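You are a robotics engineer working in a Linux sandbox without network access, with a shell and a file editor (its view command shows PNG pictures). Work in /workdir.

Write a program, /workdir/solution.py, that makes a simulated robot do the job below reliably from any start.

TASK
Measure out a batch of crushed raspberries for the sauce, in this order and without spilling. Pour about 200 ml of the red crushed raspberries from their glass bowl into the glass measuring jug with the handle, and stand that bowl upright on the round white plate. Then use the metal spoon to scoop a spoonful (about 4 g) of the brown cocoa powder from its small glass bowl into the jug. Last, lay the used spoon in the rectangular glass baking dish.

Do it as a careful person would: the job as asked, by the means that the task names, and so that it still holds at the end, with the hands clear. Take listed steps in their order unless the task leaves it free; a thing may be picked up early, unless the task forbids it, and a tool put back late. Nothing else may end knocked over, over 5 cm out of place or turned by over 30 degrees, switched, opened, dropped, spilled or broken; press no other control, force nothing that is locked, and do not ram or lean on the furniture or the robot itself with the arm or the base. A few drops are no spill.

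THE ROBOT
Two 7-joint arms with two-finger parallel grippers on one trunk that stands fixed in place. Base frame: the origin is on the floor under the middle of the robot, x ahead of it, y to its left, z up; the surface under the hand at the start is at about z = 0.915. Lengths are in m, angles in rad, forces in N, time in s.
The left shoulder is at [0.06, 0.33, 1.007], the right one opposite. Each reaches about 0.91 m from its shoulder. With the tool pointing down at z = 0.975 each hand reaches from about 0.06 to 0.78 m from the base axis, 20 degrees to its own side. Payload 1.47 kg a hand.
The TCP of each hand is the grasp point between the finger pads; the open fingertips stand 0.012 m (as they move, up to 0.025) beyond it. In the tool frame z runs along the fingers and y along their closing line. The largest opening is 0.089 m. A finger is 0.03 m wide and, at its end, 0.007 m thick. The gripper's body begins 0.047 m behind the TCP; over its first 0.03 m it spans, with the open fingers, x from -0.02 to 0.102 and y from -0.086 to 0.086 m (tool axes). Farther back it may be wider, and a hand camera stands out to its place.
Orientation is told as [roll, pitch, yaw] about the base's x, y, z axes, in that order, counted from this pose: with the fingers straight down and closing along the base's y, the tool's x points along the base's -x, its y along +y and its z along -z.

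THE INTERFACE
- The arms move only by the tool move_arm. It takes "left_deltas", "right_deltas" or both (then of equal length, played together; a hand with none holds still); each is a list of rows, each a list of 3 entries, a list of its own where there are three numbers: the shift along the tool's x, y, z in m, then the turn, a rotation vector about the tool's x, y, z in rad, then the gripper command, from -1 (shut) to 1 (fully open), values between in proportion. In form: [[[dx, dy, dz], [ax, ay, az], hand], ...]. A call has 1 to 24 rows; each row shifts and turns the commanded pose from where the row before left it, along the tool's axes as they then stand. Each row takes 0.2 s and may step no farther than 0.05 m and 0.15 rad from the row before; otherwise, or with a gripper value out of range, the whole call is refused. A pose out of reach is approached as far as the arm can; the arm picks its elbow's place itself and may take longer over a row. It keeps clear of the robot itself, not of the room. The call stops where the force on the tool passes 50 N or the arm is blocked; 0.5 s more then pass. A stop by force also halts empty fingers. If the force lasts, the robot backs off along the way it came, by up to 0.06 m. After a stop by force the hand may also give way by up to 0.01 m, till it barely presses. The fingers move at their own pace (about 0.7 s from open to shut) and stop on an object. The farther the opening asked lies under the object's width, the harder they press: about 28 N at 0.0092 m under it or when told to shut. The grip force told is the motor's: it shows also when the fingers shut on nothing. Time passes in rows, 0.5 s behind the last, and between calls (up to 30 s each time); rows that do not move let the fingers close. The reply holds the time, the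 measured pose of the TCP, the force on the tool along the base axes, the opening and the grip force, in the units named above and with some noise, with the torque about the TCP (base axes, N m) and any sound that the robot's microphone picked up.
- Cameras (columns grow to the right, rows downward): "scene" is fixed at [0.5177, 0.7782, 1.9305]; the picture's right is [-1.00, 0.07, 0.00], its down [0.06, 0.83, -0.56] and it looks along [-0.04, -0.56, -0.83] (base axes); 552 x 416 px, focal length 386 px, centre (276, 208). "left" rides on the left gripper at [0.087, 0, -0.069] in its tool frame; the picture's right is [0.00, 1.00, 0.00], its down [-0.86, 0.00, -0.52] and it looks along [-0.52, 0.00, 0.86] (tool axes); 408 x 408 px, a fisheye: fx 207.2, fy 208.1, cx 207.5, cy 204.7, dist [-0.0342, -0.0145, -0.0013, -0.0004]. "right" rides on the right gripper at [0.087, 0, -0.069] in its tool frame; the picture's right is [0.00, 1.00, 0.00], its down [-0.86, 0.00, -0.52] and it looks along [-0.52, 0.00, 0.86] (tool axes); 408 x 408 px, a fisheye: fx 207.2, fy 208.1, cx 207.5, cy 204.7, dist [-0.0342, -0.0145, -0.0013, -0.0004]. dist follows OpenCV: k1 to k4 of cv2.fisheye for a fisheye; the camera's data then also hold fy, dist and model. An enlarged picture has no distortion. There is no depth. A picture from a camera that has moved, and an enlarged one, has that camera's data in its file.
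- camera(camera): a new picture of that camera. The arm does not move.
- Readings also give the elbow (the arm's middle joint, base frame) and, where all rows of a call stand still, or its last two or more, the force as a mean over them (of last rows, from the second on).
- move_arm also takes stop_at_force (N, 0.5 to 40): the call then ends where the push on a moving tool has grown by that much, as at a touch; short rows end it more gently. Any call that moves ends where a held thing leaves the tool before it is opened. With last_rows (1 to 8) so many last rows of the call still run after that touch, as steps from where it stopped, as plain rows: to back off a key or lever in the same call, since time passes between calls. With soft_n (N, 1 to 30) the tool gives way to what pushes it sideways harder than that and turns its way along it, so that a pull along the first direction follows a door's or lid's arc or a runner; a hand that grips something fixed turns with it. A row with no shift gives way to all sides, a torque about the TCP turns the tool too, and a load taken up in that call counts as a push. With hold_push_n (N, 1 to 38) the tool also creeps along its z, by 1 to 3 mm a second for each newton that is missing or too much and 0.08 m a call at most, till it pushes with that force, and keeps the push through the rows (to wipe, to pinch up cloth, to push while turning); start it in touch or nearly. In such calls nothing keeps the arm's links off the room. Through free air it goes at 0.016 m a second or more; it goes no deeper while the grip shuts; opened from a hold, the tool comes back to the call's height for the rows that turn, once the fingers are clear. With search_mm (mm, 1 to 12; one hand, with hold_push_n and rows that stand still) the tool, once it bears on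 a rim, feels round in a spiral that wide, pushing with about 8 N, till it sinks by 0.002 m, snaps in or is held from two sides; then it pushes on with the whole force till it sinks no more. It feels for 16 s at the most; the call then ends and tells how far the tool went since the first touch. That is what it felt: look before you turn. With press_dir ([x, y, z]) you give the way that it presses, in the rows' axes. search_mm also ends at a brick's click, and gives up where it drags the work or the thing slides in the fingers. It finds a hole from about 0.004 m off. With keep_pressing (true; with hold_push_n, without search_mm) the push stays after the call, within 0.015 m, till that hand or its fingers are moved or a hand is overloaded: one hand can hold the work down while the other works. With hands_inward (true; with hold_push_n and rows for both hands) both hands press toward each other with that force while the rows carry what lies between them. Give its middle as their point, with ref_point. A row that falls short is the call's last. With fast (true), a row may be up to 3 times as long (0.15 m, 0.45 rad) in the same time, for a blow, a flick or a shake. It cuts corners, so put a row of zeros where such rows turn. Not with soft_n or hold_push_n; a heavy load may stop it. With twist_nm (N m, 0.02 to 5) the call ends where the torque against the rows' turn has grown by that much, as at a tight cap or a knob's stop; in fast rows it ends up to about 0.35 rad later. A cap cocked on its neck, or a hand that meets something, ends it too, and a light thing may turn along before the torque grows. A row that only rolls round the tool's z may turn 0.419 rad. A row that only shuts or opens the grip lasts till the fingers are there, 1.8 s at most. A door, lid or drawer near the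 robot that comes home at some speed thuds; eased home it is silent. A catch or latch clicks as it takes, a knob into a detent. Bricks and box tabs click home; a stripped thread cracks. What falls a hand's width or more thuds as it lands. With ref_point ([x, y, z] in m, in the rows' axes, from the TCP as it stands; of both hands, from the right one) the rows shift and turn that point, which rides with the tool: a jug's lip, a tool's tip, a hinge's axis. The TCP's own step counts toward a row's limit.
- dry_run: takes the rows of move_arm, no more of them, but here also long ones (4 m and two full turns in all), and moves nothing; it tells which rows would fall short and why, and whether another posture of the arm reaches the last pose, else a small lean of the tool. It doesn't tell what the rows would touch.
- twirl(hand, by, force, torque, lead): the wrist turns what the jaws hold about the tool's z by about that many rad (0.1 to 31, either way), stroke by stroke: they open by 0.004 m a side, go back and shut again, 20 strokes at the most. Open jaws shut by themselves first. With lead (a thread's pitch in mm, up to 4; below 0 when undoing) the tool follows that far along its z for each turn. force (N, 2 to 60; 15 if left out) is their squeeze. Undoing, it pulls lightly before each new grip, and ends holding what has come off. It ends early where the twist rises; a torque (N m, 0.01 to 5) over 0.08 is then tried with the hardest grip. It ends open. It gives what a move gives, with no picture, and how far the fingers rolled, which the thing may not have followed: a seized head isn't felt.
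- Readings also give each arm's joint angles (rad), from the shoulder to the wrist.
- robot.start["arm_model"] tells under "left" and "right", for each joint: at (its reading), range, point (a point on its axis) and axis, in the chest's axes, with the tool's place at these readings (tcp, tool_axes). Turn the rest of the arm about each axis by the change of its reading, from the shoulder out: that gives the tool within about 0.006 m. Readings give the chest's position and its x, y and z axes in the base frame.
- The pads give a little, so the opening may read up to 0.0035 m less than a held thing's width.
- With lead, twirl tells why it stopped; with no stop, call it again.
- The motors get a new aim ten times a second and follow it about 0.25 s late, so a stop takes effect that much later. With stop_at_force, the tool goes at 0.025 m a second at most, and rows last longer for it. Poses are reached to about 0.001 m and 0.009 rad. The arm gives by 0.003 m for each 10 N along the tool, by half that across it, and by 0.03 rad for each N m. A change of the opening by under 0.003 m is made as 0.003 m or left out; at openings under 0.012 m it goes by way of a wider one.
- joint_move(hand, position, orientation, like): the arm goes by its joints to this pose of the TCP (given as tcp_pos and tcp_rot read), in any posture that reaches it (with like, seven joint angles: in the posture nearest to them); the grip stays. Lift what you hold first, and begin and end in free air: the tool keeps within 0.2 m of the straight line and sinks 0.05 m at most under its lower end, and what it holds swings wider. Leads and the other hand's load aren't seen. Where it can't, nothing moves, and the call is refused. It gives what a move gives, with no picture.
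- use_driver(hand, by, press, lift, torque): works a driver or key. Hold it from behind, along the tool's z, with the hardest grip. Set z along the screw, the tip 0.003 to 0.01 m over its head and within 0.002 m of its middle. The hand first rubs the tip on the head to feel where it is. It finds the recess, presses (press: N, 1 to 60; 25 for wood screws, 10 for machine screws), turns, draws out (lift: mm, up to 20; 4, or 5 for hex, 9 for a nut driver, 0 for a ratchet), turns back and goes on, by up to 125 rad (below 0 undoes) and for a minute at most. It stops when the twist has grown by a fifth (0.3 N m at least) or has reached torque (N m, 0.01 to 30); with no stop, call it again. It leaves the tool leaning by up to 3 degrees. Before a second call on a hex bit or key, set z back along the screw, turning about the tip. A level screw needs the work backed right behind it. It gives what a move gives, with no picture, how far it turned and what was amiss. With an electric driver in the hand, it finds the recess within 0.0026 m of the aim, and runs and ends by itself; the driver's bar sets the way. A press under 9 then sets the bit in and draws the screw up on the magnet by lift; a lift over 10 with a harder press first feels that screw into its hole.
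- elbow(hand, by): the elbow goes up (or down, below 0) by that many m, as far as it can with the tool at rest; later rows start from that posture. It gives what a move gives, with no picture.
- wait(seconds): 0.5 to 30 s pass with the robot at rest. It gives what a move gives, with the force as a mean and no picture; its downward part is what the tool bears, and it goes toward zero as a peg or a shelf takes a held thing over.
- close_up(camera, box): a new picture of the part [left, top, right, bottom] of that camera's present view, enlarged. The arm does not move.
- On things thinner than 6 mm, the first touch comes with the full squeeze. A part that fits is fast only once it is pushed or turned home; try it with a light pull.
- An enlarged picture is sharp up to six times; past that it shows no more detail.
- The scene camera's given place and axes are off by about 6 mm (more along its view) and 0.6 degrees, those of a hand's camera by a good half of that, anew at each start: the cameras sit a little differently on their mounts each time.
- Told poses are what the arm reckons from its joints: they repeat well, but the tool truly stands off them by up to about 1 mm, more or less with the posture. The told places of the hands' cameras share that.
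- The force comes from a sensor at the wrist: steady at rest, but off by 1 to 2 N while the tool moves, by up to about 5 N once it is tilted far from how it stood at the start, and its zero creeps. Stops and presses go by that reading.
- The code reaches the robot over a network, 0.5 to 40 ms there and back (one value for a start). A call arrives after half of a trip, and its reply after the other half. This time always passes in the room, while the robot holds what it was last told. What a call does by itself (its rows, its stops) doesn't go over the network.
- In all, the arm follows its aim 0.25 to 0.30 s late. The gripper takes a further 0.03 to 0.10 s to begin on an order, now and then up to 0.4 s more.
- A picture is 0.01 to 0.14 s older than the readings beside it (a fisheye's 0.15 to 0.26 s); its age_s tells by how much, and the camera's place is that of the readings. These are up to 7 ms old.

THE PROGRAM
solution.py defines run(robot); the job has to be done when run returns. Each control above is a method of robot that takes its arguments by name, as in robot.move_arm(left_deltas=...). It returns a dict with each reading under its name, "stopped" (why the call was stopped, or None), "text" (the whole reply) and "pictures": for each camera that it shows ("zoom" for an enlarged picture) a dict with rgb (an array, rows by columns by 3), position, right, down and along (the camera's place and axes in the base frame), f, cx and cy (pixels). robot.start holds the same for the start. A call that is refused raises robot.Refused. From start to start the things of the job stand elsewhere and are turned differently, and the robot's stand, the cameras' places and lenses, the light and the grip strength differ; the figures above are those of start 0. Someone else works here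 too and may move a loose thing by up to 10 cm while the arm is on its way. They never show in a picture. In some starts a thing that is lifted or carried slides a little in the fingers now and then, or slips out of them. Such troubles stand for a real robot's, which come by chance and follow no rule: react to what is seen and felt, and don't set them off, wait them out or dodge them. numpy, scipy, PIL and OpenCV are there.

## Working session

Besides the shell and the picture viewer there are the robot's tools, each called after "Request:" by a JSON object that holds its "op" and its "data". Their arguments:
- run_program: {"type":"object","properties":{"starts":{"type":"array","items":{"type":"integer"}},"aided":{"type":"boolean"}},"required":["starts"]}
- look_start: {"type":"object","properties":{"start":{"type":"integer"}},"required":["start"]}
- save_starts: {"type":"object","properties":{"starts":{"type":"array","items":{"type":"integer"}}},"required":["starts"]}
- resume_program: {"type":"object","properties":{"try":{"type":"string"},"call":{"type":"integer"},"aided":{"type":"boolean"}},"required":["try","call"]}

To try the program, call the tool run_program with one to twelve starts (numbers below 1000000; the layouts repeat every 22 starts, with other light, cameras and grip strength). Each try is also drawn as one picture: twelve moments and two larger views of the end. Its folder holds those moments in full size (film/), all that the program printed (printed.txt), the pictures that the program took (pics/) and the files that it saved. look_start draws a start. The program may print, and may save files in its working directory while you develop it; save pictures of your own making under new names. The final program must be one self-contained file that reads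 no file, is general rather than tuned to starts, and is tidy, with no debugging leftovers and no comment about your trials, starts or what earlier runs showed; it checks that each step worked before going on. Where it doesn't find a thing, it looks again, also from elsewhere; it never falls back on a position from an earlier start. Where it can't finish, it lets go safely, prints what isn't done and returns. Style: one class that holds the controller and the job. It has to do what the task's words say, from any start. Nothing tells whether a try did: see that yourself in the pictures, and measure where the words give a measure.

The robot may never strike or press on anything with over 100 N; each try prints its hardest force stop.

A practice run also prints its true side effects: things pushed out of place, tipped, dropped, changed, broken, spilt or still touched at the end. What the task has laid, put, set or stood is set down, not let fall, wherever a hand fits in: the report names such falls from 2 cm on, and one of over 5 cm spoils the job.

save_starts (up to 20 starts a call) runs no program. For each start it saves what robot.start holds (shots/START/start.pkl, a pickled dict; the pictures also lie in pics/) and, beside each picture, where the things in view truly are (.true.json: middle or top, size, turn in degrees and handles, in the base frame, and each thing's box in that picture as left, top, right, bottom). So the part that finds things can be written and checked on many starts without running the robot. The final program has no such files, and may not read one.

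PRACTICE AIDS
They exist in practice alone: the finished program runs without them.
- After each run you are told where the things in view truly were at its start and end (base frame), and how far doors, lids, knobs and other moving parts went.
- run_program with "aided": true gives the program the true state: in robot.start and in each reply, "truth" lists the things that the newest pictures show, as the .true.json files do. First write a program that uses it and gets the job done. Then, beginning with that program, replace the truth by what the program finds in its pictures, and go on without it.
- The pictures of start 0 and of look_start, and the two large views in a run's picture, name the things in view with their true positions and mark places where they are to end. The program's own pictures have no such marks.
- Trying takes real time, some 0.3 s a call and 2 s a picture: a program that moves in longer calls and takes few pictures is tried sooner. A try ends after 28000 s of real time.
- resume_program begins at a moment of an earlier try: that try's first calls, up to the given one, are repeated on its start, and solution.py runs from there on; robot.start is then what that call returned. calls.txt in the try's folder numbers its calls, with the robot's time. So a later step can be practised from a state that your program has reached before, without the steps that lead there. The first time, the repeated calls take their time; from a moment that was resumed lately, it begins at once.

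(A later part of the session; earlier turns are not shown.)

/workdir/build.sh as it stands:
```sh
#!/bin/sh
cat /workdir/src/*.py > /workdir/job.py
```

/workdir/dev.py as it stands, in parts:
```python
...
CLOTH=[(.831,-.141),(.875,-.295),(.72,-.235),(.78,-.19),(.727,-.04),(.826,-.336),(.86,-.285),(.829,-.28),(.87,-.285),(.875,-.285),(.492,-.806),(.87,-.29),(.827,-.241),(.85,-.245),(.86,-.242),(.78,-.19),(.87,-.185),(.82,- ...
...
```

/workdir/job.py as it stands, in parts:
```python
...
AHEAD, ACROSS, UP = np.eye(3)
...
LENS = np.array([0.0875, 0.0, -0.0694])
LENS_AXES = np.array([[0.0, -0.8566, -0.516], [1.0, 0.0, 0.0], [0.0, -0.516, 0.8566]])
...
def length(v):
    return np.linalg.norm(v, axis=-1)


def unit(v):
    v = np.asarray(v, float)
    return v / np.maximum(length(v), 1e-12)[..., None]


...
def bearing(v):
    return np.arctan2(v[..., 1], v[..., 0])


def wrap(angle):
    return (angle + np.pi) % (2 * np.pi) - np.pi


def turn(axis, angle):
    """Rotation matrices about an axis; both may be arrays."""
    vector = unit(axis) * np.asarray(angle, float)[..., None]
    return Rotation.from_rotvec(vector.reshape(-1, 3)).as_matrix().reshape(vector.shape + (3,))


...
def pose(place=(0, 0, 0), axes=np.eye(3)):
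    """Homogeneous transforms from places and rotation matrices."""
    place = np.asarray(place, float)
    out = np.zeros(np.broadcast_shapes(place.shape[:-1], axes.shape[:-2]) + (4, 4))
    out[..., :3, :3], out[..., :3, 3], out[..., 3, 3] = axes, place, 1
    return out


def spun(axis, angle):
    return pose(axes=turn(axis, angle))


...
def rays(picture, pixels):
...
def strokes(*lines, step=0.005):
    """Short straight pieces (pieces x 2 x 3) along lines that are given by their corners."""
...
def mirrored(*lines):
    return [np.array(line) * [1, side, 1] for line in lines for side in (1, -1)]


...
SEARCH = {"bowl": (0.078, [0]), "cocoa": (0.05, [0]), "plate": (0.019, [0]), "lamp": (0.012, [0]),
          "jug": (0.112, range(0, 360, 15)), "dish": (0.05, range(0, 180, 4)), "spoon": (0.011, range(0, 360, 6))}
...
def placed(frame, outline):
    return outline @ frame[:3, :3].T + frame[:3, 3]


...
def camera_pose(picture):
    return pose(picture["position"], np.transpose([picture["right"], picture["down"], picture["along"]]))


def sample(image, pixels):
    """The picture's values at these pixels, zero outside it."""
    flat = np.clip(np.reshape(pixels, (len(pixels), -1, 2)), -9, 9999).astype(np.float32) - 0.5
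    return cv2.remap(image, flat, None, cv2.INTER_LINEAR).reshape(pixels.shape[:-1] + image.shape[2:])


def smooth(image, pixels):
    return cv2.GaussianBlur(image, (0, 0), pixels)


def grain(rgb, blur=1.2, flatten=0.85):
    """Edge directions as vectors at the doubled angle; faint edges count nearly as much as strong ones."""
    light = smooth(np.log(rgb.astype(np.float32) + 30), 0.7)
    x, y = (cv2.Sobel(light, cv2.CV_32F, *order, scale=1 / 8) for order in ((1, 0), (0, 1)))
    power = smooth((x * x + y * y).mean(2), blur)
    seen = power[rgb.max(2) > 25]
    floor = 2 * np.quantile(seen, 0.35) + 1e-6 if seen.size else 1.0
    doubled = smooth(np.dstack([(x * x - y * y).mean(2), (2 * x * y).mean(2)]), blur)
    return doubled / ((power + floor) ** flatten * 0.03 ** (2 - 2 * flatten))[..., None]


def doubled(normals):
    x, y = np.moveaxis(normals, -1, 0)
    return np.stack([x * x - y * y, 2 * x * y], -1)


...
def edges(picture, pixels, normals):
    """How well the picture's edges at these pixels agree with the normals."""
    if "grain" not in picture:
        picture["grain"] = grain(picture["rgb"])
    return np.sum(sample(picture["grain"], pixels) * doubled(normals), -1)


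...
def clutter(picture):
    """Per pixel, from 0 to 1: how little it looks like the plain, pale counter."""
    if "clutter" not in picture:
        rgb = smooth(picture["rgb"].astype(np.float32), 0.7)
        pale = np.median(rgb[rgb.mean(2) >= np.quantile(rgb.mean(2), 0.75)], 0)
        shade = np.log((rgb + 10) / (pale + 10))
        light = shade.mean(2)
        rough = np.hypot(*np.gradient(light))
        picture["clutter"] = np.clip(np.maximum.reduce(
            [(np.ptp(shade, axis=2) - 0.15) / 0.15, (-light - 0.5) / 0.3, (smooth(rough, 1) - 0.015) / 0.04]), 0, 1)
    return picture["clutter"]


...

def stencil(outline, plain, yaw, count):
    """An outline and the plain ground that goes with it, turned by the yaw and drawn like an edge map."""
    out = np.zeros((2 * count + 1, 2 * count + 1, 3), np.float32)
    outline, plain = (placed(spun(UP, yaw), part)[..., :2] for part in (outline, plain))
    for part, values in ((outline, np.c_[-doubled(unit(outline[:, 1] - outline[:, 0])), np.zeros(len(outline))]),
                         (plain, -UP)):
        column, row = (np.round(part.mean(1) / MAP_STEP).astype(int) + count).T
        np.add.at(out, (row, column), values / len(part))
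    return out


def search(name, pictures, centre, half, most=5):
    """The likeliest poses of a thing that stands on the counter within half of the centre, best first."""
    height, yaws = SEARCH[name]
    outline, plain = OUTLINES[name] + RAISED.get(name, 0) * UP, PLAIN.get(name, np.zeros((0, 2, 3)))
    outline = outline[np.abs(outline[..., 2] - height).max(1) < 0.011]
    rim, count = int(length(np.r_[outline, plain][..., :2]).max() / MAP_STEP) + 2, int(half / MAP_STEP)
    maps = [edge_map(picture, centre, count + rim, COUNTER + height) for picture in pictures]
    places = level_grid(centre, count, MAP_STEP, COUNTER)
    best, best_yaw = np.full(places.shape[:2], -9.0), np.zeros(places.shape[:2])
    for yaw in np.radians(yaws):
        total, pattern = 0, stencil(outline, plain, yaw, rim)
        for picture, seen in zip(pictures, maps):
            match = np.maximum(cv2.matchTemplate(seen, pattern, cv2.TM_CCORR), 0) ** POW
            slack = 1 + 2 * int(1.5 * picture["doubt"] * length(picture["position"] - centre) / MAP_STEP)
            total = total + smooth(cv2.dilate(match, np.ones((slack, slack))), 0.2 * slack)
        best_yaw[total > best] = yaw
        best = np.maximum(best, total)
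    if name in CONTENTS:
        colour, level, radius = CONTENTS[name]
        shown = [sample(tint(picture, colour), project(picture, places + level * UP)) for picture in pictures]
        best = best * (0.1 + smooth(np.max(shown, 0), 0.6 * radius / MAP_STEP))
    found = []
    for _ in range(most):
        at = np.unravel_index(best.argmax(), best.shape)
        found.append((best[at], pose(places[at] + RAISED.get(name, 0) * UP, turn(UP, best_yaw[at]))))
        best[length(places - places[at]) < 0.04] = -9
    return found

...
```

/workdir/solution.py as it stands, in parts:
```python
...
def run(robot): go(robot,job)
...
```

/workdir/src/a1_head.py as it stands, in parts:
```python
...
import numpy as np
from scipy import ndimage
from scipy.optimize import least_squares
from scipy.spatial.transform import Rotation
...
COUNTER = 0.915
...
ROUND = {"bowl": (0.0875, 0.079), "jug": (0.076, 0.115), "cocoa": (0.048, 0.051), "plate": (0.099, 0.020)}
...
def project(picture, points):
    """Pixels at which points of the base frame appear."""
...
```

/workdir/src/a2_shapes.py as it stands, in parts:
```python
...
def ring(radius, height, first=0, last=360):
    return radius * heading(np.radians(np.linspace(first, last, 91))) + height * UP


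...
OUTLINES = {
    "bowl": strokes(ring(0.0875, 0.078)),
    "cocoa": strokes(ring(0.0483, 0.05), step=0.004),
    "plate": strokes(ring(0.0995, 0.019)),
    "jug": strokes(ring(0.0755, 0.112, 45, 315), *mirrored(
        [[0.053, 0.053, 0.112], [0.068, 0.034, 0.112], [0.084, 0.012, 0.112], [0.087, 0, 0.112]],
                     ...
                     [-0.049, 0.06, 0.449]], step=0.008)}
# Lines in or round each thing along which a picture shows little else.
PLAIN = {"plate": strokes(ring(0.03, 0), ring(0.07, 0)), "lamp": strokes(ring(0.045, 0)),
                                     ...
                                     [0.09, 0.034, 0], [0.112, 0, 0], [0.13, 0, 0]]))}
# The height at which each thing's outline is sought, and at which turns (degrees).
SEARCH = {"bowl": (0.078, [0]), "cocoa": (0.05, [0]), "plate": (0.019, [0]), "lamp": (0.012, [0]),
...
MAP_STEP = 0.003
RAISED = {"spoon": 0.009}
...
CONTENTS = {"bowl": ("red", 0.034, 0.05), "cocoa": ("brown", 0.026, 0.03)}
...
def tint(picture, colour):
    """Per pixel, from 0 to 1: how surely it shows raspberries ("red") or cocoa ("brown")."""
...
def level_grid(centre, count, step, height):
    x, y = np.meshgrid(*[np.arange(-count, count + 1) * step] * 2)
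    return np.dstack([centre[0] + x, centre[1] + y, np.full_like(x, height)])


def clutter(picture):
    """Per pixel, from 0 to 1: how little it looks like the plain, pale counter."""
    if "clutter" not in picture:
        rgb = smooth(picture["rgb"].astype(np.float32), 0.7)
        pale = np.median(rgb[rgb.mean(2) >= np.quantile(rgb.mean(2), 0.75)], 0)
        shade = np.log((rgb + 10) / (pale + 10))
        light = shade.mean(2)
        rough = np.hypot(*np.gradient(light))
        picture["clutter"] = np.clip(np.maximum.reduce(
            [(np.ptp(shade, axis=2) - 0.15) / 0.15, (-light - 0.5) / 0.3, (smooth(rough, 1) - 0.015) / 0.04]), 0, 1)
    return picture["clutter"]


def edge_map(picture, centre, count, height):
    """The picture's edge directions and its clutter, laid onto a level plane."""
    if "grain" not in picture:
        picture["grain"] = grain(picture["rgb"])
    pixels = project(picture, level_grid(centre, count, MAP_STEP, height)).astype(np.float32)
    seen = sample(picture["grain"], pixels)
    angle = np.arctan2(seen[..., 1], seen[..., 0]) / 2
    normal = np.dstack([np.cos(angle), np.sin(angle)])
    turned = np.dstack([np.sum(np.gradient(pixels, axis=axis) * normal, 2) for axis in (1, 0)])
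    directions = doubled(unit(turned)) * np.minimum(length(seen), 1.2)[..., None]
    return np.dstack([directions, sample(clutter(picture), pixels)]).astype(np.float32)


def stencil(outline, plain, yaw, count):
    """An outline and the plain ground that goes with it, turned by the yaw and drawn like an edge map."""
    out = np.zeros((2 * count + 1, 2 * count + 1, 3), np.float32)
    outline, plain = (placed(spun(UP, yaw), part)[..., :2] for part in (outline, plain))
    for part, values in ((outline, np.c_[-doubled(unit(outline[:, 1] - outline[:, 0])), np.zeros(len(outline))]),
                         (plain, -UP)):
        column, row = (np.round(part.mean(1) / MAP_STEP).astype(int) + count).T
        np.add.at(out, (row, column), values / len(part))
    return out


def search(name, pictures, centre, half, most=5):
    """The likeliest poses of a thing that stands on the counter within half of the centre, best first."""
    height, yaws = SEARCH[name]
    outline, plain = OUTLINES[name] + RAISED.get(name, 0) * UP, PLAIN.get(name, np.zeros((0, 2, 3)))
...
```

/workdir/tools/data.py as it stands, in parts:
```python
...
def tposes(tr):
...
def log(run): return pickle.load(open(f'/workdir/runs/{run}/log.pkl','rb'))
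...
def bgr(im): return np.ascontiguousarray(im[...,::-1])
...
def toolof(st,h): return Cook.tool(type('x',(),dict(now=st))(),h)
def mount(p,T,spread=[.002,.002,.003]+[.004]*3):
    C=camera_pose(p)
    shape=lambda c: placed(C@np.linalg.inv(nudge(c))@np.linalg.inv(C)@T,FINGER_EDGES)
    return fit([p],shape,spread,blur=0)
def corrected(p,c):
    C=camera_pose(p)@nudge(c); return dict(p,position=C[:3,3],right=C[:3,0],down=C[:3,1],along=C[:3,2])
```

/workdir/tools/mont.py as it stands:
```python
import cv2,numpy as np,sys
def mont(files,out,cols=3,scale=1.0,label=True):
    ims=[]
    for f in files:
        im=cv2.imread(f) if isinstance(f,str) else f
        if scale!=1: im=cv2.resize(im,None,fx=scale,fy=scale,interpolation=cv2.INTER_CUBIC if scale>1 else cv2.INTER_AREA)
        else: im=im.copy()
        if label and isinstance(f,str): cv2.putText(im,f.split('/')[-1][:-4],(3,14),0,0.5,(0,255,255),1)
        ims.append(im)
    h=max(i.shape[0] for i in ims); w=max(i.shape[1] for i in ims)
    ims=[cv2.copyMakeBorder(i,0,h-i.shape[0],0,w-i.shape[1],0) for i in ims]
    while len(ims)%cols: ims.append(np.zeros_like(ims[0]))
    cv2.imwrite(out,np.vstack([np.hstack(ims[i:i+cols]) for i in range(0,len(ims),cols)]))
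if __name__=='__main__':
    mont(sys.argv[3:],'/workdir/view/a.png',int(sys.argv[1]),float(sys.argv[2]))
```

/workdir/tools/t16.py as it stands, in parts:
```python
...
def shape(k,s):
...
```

View /workdir/view/a.png

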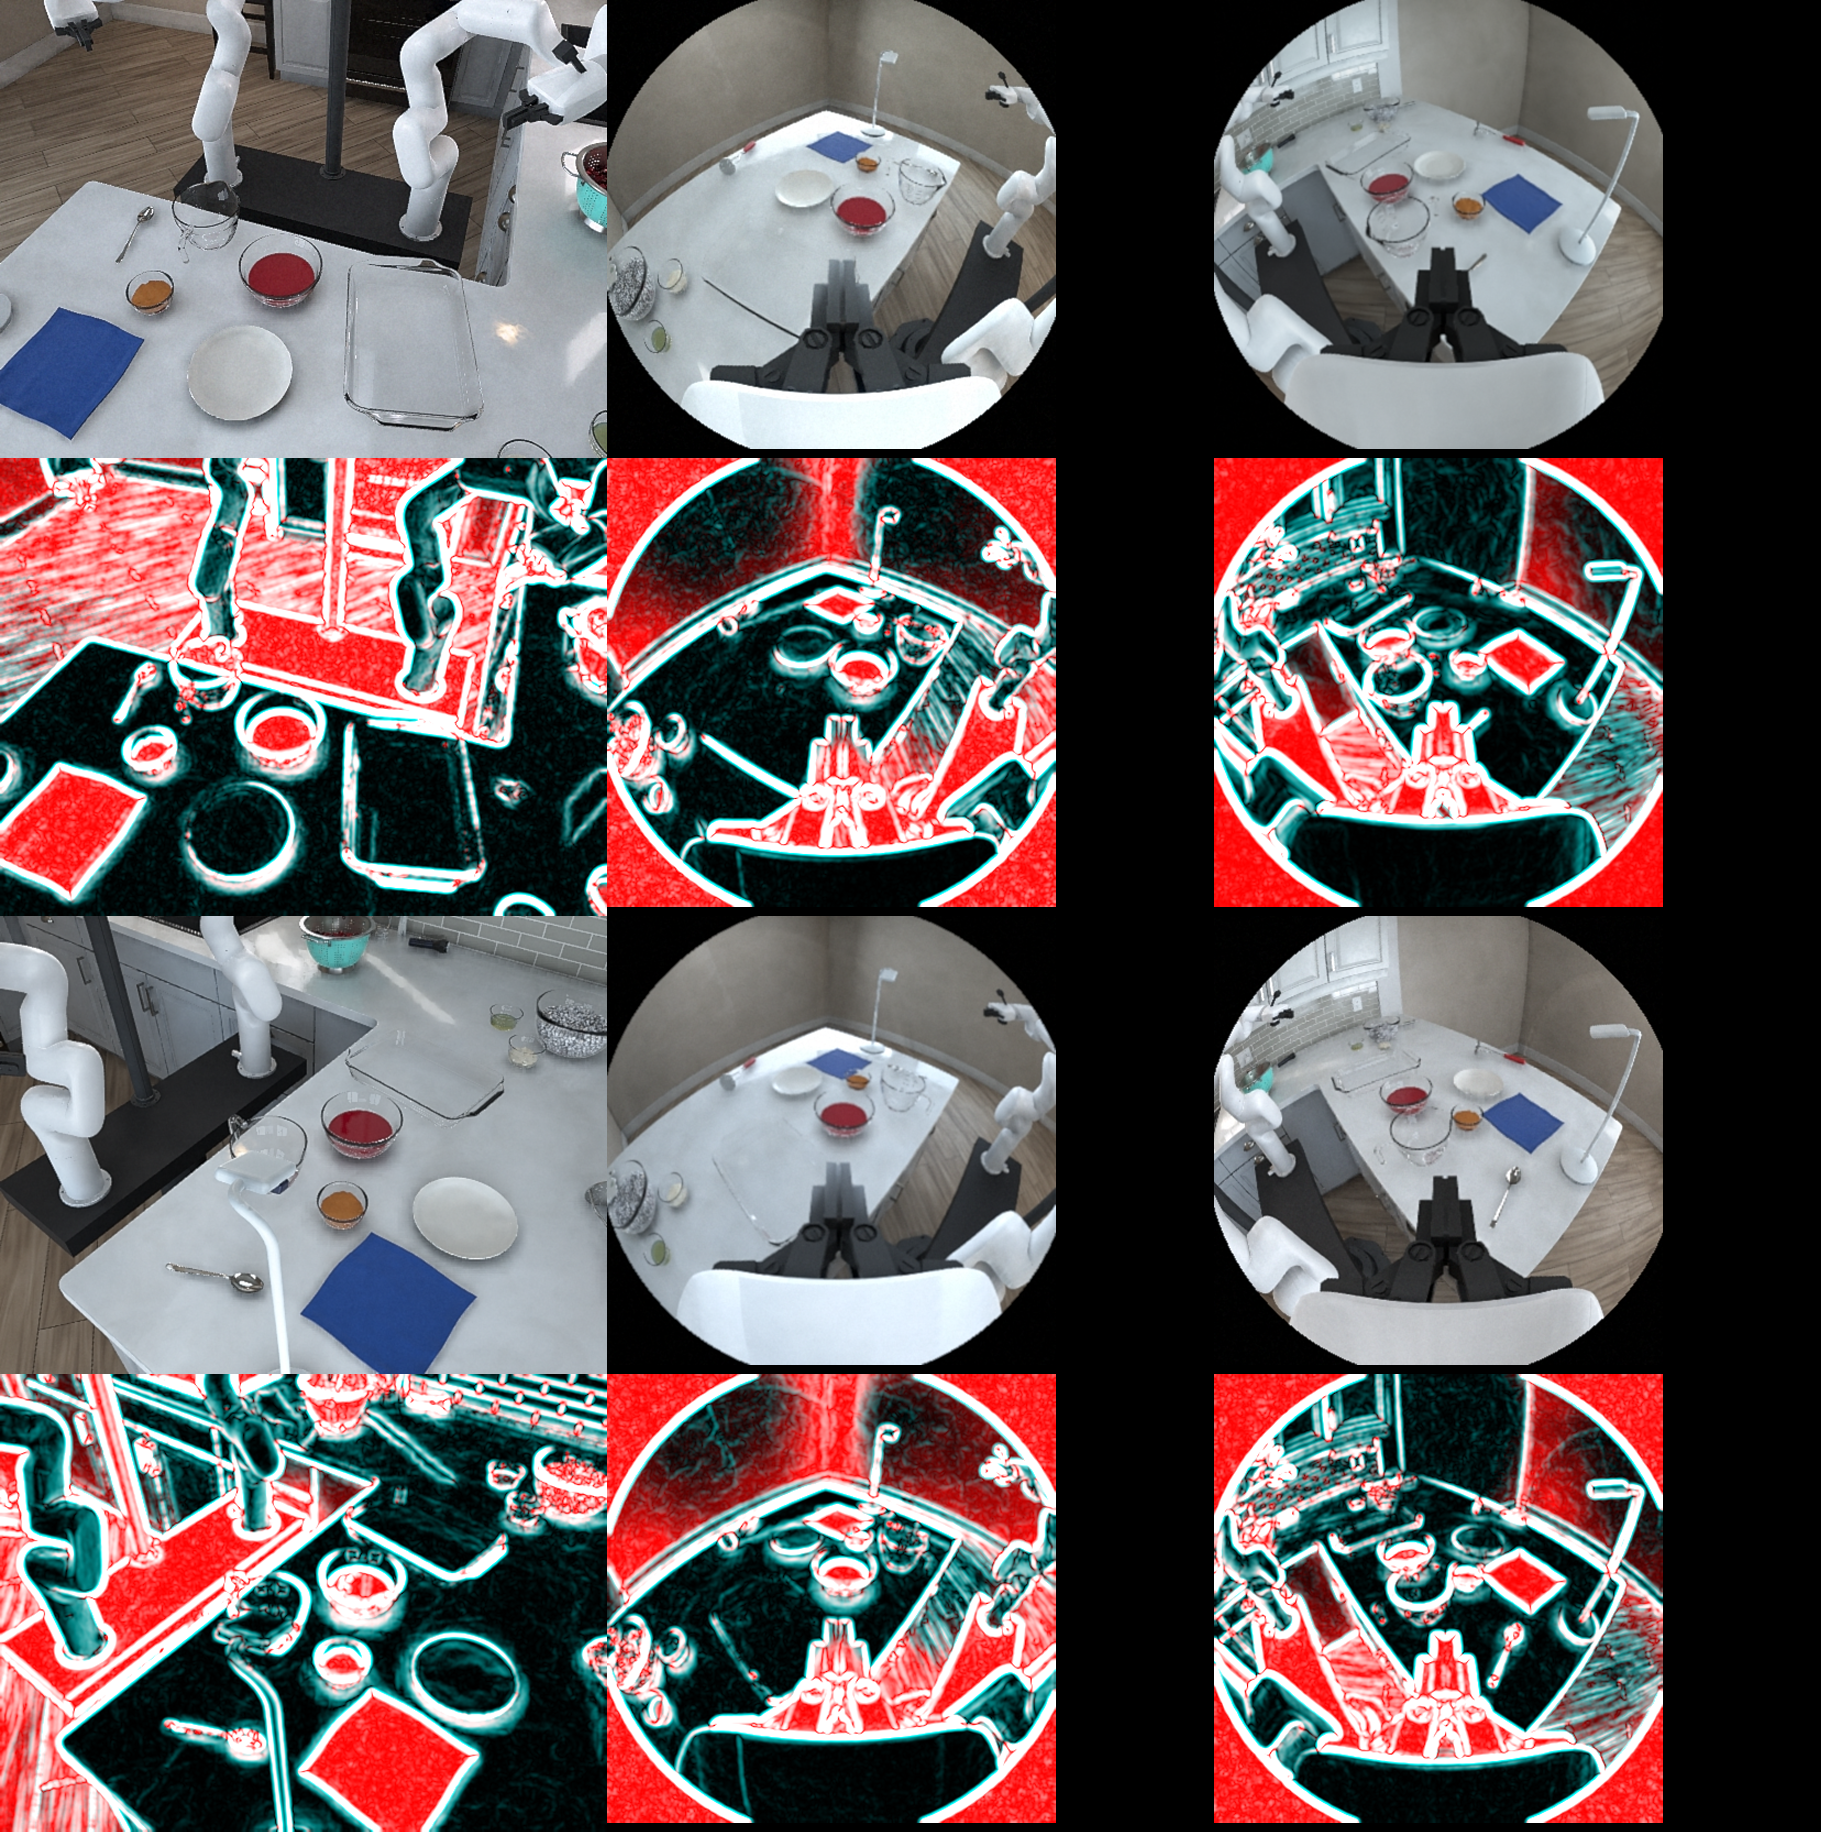

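```bash
cd /workdir/tools && cat > t19.py <<'E'
from data import *
ims=[]
for n in (123,129,128,142):
    ims+=[bgr(e['pic']['rgb']) for e in log(f'024_start{n}') if e['tag']=='side']
mont(ims,'/workdir/view/a.png',4,1.1)
E
python t19.py
```

```text
(no output)
```

View /workdir/view/a.png

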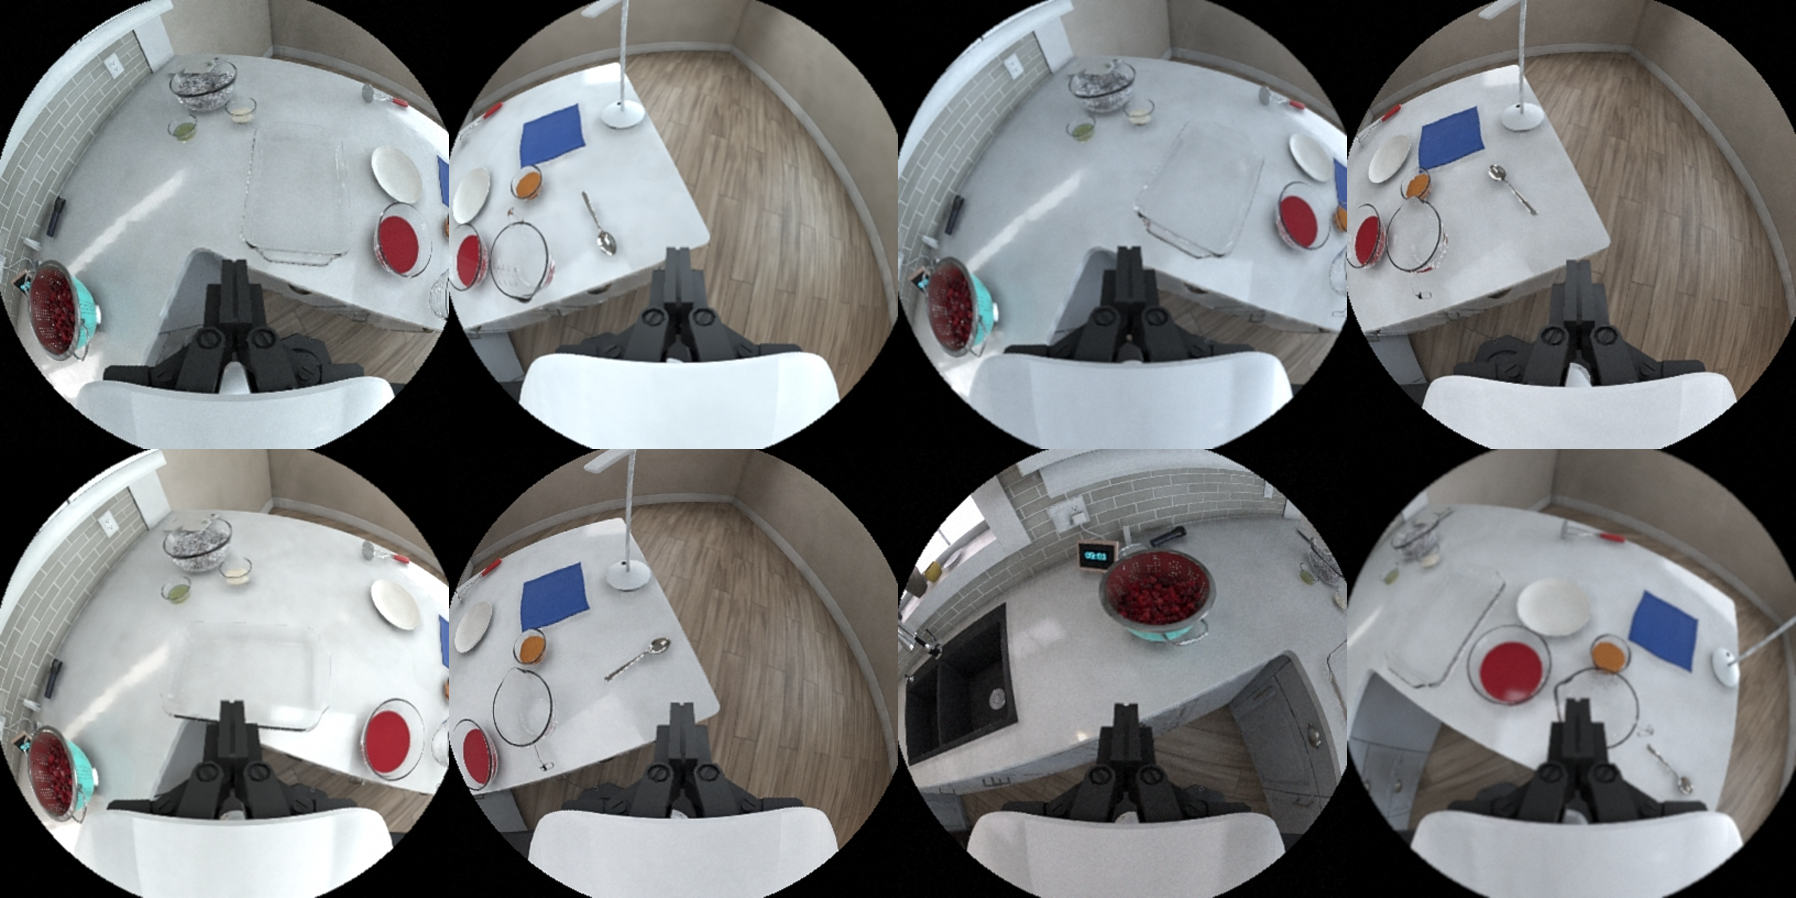

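```bash
cd /workdir && python - <<'E'
s=open('src/a2_shapes.py').read()
a=s.index('def grain'); b=s.index('def doubled')
s=s[:a]+'''def grain(picture):
    """Edge directions as vectors at the doubled angle; faint edges count nearly as much as strong ones."""
    if "grain" not in picture:
        light = smooth(np.log(picture["rgb"].astype(np.float32) + 30), 0.7)
        x, y = (cv2.Sobel(light, cv2.CV_32F, *order, scale=1 / 8) for order in ((1, 0), (0, 1)))
        power = (x * x + y * y).mean(2)
        floor = FLOOR * np.quantile(smooth(power, 1)[picture["rgb"].max(2) > 25], 0.3) + 1e-6
        vectors = smooth(np.dstack([(x * x - y * y).mean(2), (2 * x * y).mean(2)]), 0.9)
        picture["grain"] = vectors / (smooth(power, WIDE) + 0.5 * smooth(power, 0.9) + floor)[..., None] * 1.5
        picture["grain"][own_hand(picture)] = 0
    return picture["grain"]


def own_hand(picture):
    """Where a hand's camera may see no more than its own gripper."""
    rows, columns = np.indices(picture["rgb"].shape[:2])
    if picture.get("opening") is None:
        return rows < 0
    ray = rays(picture, np.dstack([columns, rows]) + 0.5) @ camera_pose(picture)[:3, :3] @ LENS_AXES.T
    side, ahead = np.moveaxis(LENS[1:] + ray[..., 1:] * ((LENS[0] - 0.015) / np.maximum(-ray[..., :1], 1e-3)), 2, 0)
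    out = np.abs(side) - picture["opening"] / 2
    return (ahead < -0.035) | ((ahead < 0.031) & (out > -0.01) & (out < 0.014 + 0.3 * (0.025 - ahead)))

FLOOR,WIDE=4,2.5

'''+s[b:]
s=s.replace('''    if "grain" not in picture:
        picture["grain"] = grain(picture["rgb"])
''','').replace('sample(picture["grain"], pixels)','sample(grain(picture), pixels)')
s=s.replace("(smooth(rough, 1) - 0.015) / 0.04]), 0, 1)","(rough - 0.02) / 0.05]), 0, 1)")
s=s.replace('''    for part, values in ((outline, np.c_[-doubled(unit(outline[:, 1] - outline[:, 0])), np.zeros(len(outline))]),
                         (plain, -UP)):''','''    for part, values in ((outline, np.c_[-doubled(unit(outline[:, 1] - outline[:, 0])), np.zeros(len(outline))]),
                         (plain, -UP * PW), (placed(spun(UP, yaw), busy)[..., :2], UP * BW), (plain[:len(plain) * bool(len(busy))], -UP * BW)):''').replace('def stencil(outline, plain, yaw','def stencil(outline, plain, busy, yaw').replace('stencil(outline, plain, yaw, rim)','stencil(outline, plain, BUSY.get(name, np.zeros((0, 2, 3))), yaw, rim)').replace('values / len(part)','values / max(len(part), 1)')
s+='''PW=1;BW=0.7
BUSY={"spoon":strokes(*mirrored([[0.04,0.004,0],[0.06,0.012,0],[0.088,0.004,0]]),step=0.003)}
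'''
open('src/a2_shapes.py','w').write(s)
E
./build.sh; cd tools; cat > t18.py <<'E'
from data import *
import job
from multiprocessing import Pool
cv2.setNumThreads(1)
for a in sys.argv[1:]:
    if '=' in a: setattr(job,a.split('=')[0],float(a.split('=')[1]))
KS=[a for a in sys.argv[1:] if '=' not in a]
def one(run):
    n=int(run[9:]); L=log(run); P=[e for e in L if e['tag'] in('base','side')]; tp=tposes(P[-1]['truth'])
    R=turn(UP,np.radians(-45 if n%22==10 else 0)); tp['lamp']=pose(np.r_[CLOTH[n%22],0.915]+R@[-0.027,-0.2435,0],R)
    pics=[dict(e['pic'],doubt=0.01) if e['cam']=='scene' else dict(corrected(e['pic'],mount(dict((f:=[x for x in L if x['tag']=='start' and x['cam']==e['cam']][0])['pic']),toolof(f['state'],e['cam']))[0]),doubt=0.005,opening=0.0) for e in P]; o=f'{n} '
    for k in (KS or SEARCH):
        F=search(k,pics,np.array([0.5,-0.05,0.915]),0.9 if k=='lamp' else 0.68,8)
        err=[length(T[:2,3]-tp[k][:2,3]) for s,T in F]; i=int(np.argmin(err)); wrong=[(s,T) for (s,T),e in zip(F,err) if e>0.09]+[(0,0)]
        dy=np.degrees(wrap(bearing(F[i][1][:3,0])-bearing(tp[k][:3,0])))
        o+=f"| {k} {i if err[i]<0.04 else 'X'} {F[i][0]:.2f}/{wrong[0][0]:.2f} {err[i]*1000:.0f}"+(f" y{(dy+90)%180-90 if k=='dish' else dy:.0f} " if k in('jug','dish','spoon') else ' ')+(str(F[0][1][:2,3].round(2)) if i else '')
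    return o
for o in Pool(2).imap(one,[f'024_start{n}' for n in list(range(121,131))+[142]]): print(o)
E
time OMP_NUM_THREADS=1 python t18.py
```

```text
121 | bowl 0 3.78/0.51 6 | cocoa 0 2.69/0.29 5 | plate 0 3.81/1.01 5 | lamp 4 1.28/2.10 18 [ 0.89 -0.  ]| jug 0 3.02/1.62 3 y0 | dish 0 1.49/1.39 5 y-1 | spoon 0 3.50/2.88 2 y1 
122 | bowl 0 4.15/0.00 3 | cocoa 0 3.18/0.25 1 | plate 0 4.63/1.07 6 | lamp 1 1.64/2.09 5 [0.73 0.05]| jug 0 2.90/1.58 1 y-6 | dish 0 1.45/1.39 5 y0 | spoon 0 3.17/3.15 2 y-3 
123 | bowl 0 3.54/0.00 3 | cocoa 0 2.81/0.27 7 | plate 0 4.17/1.13 5 | lamp 2 1.56/2.15 25 [0.75 0.11]| jug 0 2.75/1.54 3 y-1 | dish 0 1.71/1.57 3 y1 | spoon 7 2.32/2.76 6 y5 [ 0.9  -0.12]
124 | bowl 0 3.71/0.00 1 | cocoa 0 2.88/0.25 3 | plate 0 4.43/1.09 5 | lamp 0 2.11/2.02 24 | jug 0 2.81/1.68 6 y0 | dish 0 1.89/1.60 9 y-1 | spoon 4 2.61/3.19 8 y-1 [ 0.9  -0.12]
125 | bowl 0 3.61/0.00 2 | cocoa 0 3.53/0.23 3 | plate 0 4.51/0.77 4 | lamp 0 2.21/2.12 2 | jug 0 3.34/1.59 1 y0 | dish 0 1.84/1.50 6 y0 | spoon 3 2.84/3.25 3 y0 [ 0.8  -0.07]
126 | bowl 0 3.33/0.00 3 | cocoa 0 3.31/0.30 2 | plate 0 4.05/1.06 6 | lamp 2 1.97/2.00 12 [0.93 0.11]| jug 0 2.91/1.50 2 y-5 | dish 0 1.74/1.64 3 y0 | spoon 0 3.22/3.06 3 y-2 
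127 | bowl 0 4.11/0.53 7 | cocoa 0 2.57/0.29 7 | plate 0 4.57/1.12 5 | lamp 0 2.28/2.17 11 | jug 0 3.01/1.66 3 y0 | dish 0 2.05/1.35 6 y1 | spoon 2 2.85/3.16 1 y5 [0.78 0.  ]
128 | bowl 0 3.90/0.00 2 | cocoa 0 2.94/0.28 7 | plate 0 4.64/1.04 3 | lamp 0 2.36/2.16 7 | jug 0 3.22/1.86 4 y-3 | dish 1 1.46/1.55 7 y-2 [ 1.   -0.29]| spoon 0 3.86/3.06 1 y0 
129 | bowl 0 3.88/0.00 3 | cocoa 0 2.75/0.31 5 | plate 0 4.50/0.98 5 | lamp 3 1.42/1.87 29 [0.88 0.03]| jug 0 2.49/1.70 7 y-6 | dish 0 1.75/1.57 5 y0 | spoon 0 4.03/2.70 8 y-4 
130 | bowl 0 4.01/0.00 7 | cocoa 0 2.94/0.28 7 | plate 0 4.37/1.05 2 | lamp 3 1.64/1.96 13 [ 0.76 -0.03]| jug 0 3.25/1.77 4 y3 | dish 0 1.90/1.55 3 y0 | spoon 0 4.74/2.87 4 y-1 
142 | bowl 0 2.94/1.13 4 | cocoa 0 1.82/0.19 2 | plate 0 3.03/1.20 2 | lamp X 1.00/1.26 418 [ 0.62 -0.51]| jug 1 1.61/1.75 6 y75 [ 0.48 -0.36]| dish 0 2.10/0.84 15 y1 | spoon 3 2.26/2.71 4 y6 [0.62 0.03]
real	2m52.677s
user	5m11.747s
sys	0m2.007s
```

```bash
cd /workdir && python - <<'E'
s=open('src/a2_shapes.py').read()
a=s.index('def clutter'); 
s=s[:a]+'''def clutter(picture):
    """Two values per pixel, from 0 to 1: how rough or dark it is beside the plain counter, and how colourful."""
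    if "clutter" not in picture:
        rgb = smooth(picture["rgb"].astype(np.float32), 0.7)
        pale = np.median(rgb[rgb.mean(2) >= np.quantile(rgb.mean(2), 0.75)], 0)
        shade = np.log((rgb + 10) / (pale + 10))
        light = shade.mean(2)
        rough = np.maximum((-light - 0.5) / 0.3, (np.hypot(*np.gradient(light)) - 0.02) / 0.05)
        colourful = cv2.dilate((np.ptp(shade, axis=2) - 0.25) / 0.2, np.ones((3, 3)))
        picture["clutter"] = np.clip(np.dstack([rough, colourful]), 0, 1) * ~own_hand(picture)[..., None]
    return picture["clutter"]


def ground_map(picture, centre, count, height):
    """The picture's edge directions and its clutter, laid onto a level plane."""
    pixels = project(picture, level_grid(centre, count, MAP_STEP, height)).astype(np.float32)
    seen = sample(grain(picture), pixels)
    angle = np.arctan2(seen[..., 1], seen[..., 0]) / 2
    normal = np.dstack([np.cos(angle), np.sin(angle)])
    turned = np.dstack([np.sum(np.gradient(pixels, axis=axis) * normal, 2) for axis in (1, 0)])
    directions = doubled(unit(turned)) * np.minimum(length(seen), 1.2)[..., None]
    return np.dstack([directions, sample(clutter(picture), pixels)]).astype(np.float32)


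def stencil(name, yaw, size):
    """What a ground map shows of a thing at its origin, turned by the yaw."""
    out = np.zeros((size, size, 4), np.float32)
    outline = OUTLINES[name][np.abs(OUTLINES[name][..., 2] + RAISED.get(name, 0) - SEARCH[name][0]).max(1) < 0.011]
    for part, weights in [(outline, None)] + GROUND.get(name, []):
        part = placed(spun(UP, yaw), part)[..., :2]
        weights = np.c_[-doubled(unit(part[:, 1] - part[:, 0])), np.zeros((len(part), 2))] if weights is None else [0, 0, *weights]
        column, row = np.round(part.mean(1) / MAP_STEP).astype(int).T
        np.add.at(out, (row, column), np.divide(weights, len(part)))
    return out


def search(name, pictures, centre, half, taken=None, most=5):
    """The likeliest poses of a thing that stands on the counter within half of the centre, best first."""
    height, yaws = SEARCH[name]
    rim, count = int((length(OUTLINES[name][..., :2]).max() + 0.035) / MAP_STEP), int(half / MAP_STEP)
    size = fft.next_fast_len(2 * (count + rim) + 1, real=True)
    maps = [fft.rfft2(ground_map(picture, centre, count + rim, COUNTER + height), (size, size), (0, 1)) for picture in pictures]
    places = level_grid(centre, count, MAP_STEP, COUNTER + RAISED.get(name, 0))
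    best, best_yaw = np.zeros((2,) + places.shape[:2])
    for yaw in np.radians(yaws):
        total, pattern = 0, fft.rfft2(stencil(name, yaw, size), axes=(0, 1)).conj()
        for picture, seen in zip(pictures, maps):
            match = fft.irfft2(np.einsum("ijk,ijk->ij", seen, pattern), (size, size))
            match = np.maximum(match[rim:rim + len(best), rim:rim + len(best)], 0) ** POW
            slack = 1 + 2 * int(picture["doubt"] * length(picture["position"] - centre) / MAP_STEP + 0.5)
            total = total + smooth(cv2.dilate(match, np.ones((slack, slack))), 0.2 * slack)
        best_yaw[total > best] = yaw
        best = np.maximum(best, total)
    if name in CONTENTS:
        colour, level, radius = CONTENTS[name]
        shown = [sample(tint(picture, colour), project(picture, places + level * UP)) for picture in pictures]
        best *= 0.1 + smooth(np.max(shown, 0), 0.6 * radius / MAP_STEP)
    if taken:
        best[taken(places)] = 0
    found = []
    for _ in range(most):
        at = np.unravel_index(best.argmax(), best.shape)
        found.append((best[at], pose(places[at], turn(UP, best_yaw[at]))))
        best[length(places - places[at]) < 0.05] = -1
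    return found

POW=1.5
'''
a=s.index('# Lines in or round'); b=s.index('# The height at which')
s=s[:a]+'''# Lines in or round each thing, and how far roughness and colour along them speak for it.
GROUND = {"plate": [(strokes(ring(0.03, 0), ring(0.07, 0)), (-1, -1))],
          "lamp": [(strokes(ring(0.045, 0)), (-0.5, -1))],
          "dish": [(strokes(*mirrored([[-0.12, 0.02, 0], [0.12, 0.02, 0]], [[-0.12, 0.07, 0], [0.12, 0.07, 0]])), (-1, -1)),
                   (OUTLINES["dish"], (0, -0.7))],
          "spoon": [(strokes(*mirrored([[-0.125, 0, 0], [-0.108, 0, 0], [-0.1, 0.022, 0], [0.015, 0.022, 0],
                                        [0.05, 0.036, 0], [0.09, 0.032, 0], [0.11, 0, 0], [0.125, 0, 0]])), (-2, -2)),
                    (strokes(*mirrored([[0.04, 0.004, 0], [0.06, 0.012, 0], [0.088, 0.004, 0]]), step=0.003), (0.7, -1))]}
'''+s[b:]
open('src/a2_shapes.py','w').write(s)
s=open('src/a1_head.py').read().replace('from scipy import ndimage\nfrom scipy.optimize import least_squares','from scipy import fft, ndimage'); open('src/a1_head.py','w').write(s)
s=open('tools/t18.py').read().replace("0.68,8)","0.68,lambda P:np.any([length(P[...,:2]-tp[j][:2,3])<ROUND[j][0]+0.04 for j in ('bowl','cocoa','plate','jug')[:dict(bowl=0,cocoa=1,plate=2,jug=3).get(k,4)]]+[P[...,0]<0.05],0),8)"); open('tools/t18.py','w').write(s)
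E
./build.sh; cd tools; time OMP_NUM_THREADS=1 python t18.py jug lamp dish spoon
```

```text
121 | jug 0 2.58/0.87 4 y0 | lamp 0 1.15/0.58 18 | dish 0 0.96/0.81 8 y-1 | spoon 0 3.28/1.91 2 y1 
122 | jug 0 2.51/0.86 2 y-6 | lamp 0 1.45/0.68 5 | dish 0 1.07/0.88 5 y0 | spoon 0 3.63/1.64 2 y-3 
123 | jug 0 2.20/0.99 3 y-1 | lamp 0 1.44/0.60 28 | dish 0 1.19/1.03 5 y1 | spoon 0 2.40/1.83 6 y5 
124 | jug 0 2.21/0.99 8 y0 | lamp 0 2.05/0.57 27 | dish 0 1.38/1.05 9 y-1 | spoon 0 2.53/1.61 7 y-1 
125 | jug 0 2.79/1.03 2 y0 | lamp 0 2.13/0.68 1 | dish 0 1.30/0.87 9 y0 | spoon 0 2.84/1.60 2 y0 
126 | jug 0 2.52/0.88 2 y-5 | lamp 0 1.82/0.52 12 | dish 0 1.19/1.03 5 y0 | spoon 0 3.62/2.62 4 y-2 
127 | jug 0 2.66/1.06 3 y0 | lamp 0 2.28/0.72 11 | dish 0 1.50/0.80 6 y1 | spoon 0 2.50/1.69 3 y5 
128 | jug 0 2.86/1.23 4 y-3 | lamp 0 2.40/0.57 7 | dish 0 1.11/0.99 5 y-2 | spoon 0 4.39/1.83 4 y0 
129 | jug 0 1.92/1.11 4 y-6 | lamp 0 1.38/0.73 29 | dish 0 1.22/1.02 5 y0 | spoon 0 4.02/1.77 8 y-4 
130 | jug 0 2.88/0.79 1 y3 | lamp 0 1.44/0.72 13 | dish 0 1.36/1.01 3 y0 | spoon 0 4.84/1.83 4 y-1 
142 | jug 0 1.36/0.75 2 y0 | lamp X 0.34/0.52 157 [ 0.7  -0.14]| dish 0 1.36/0.50 15 y1 | spoon 0 2.32/1.97 1 y6 
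real	0m46.677s
user	1m22.794s
sys	0m1.516s
```

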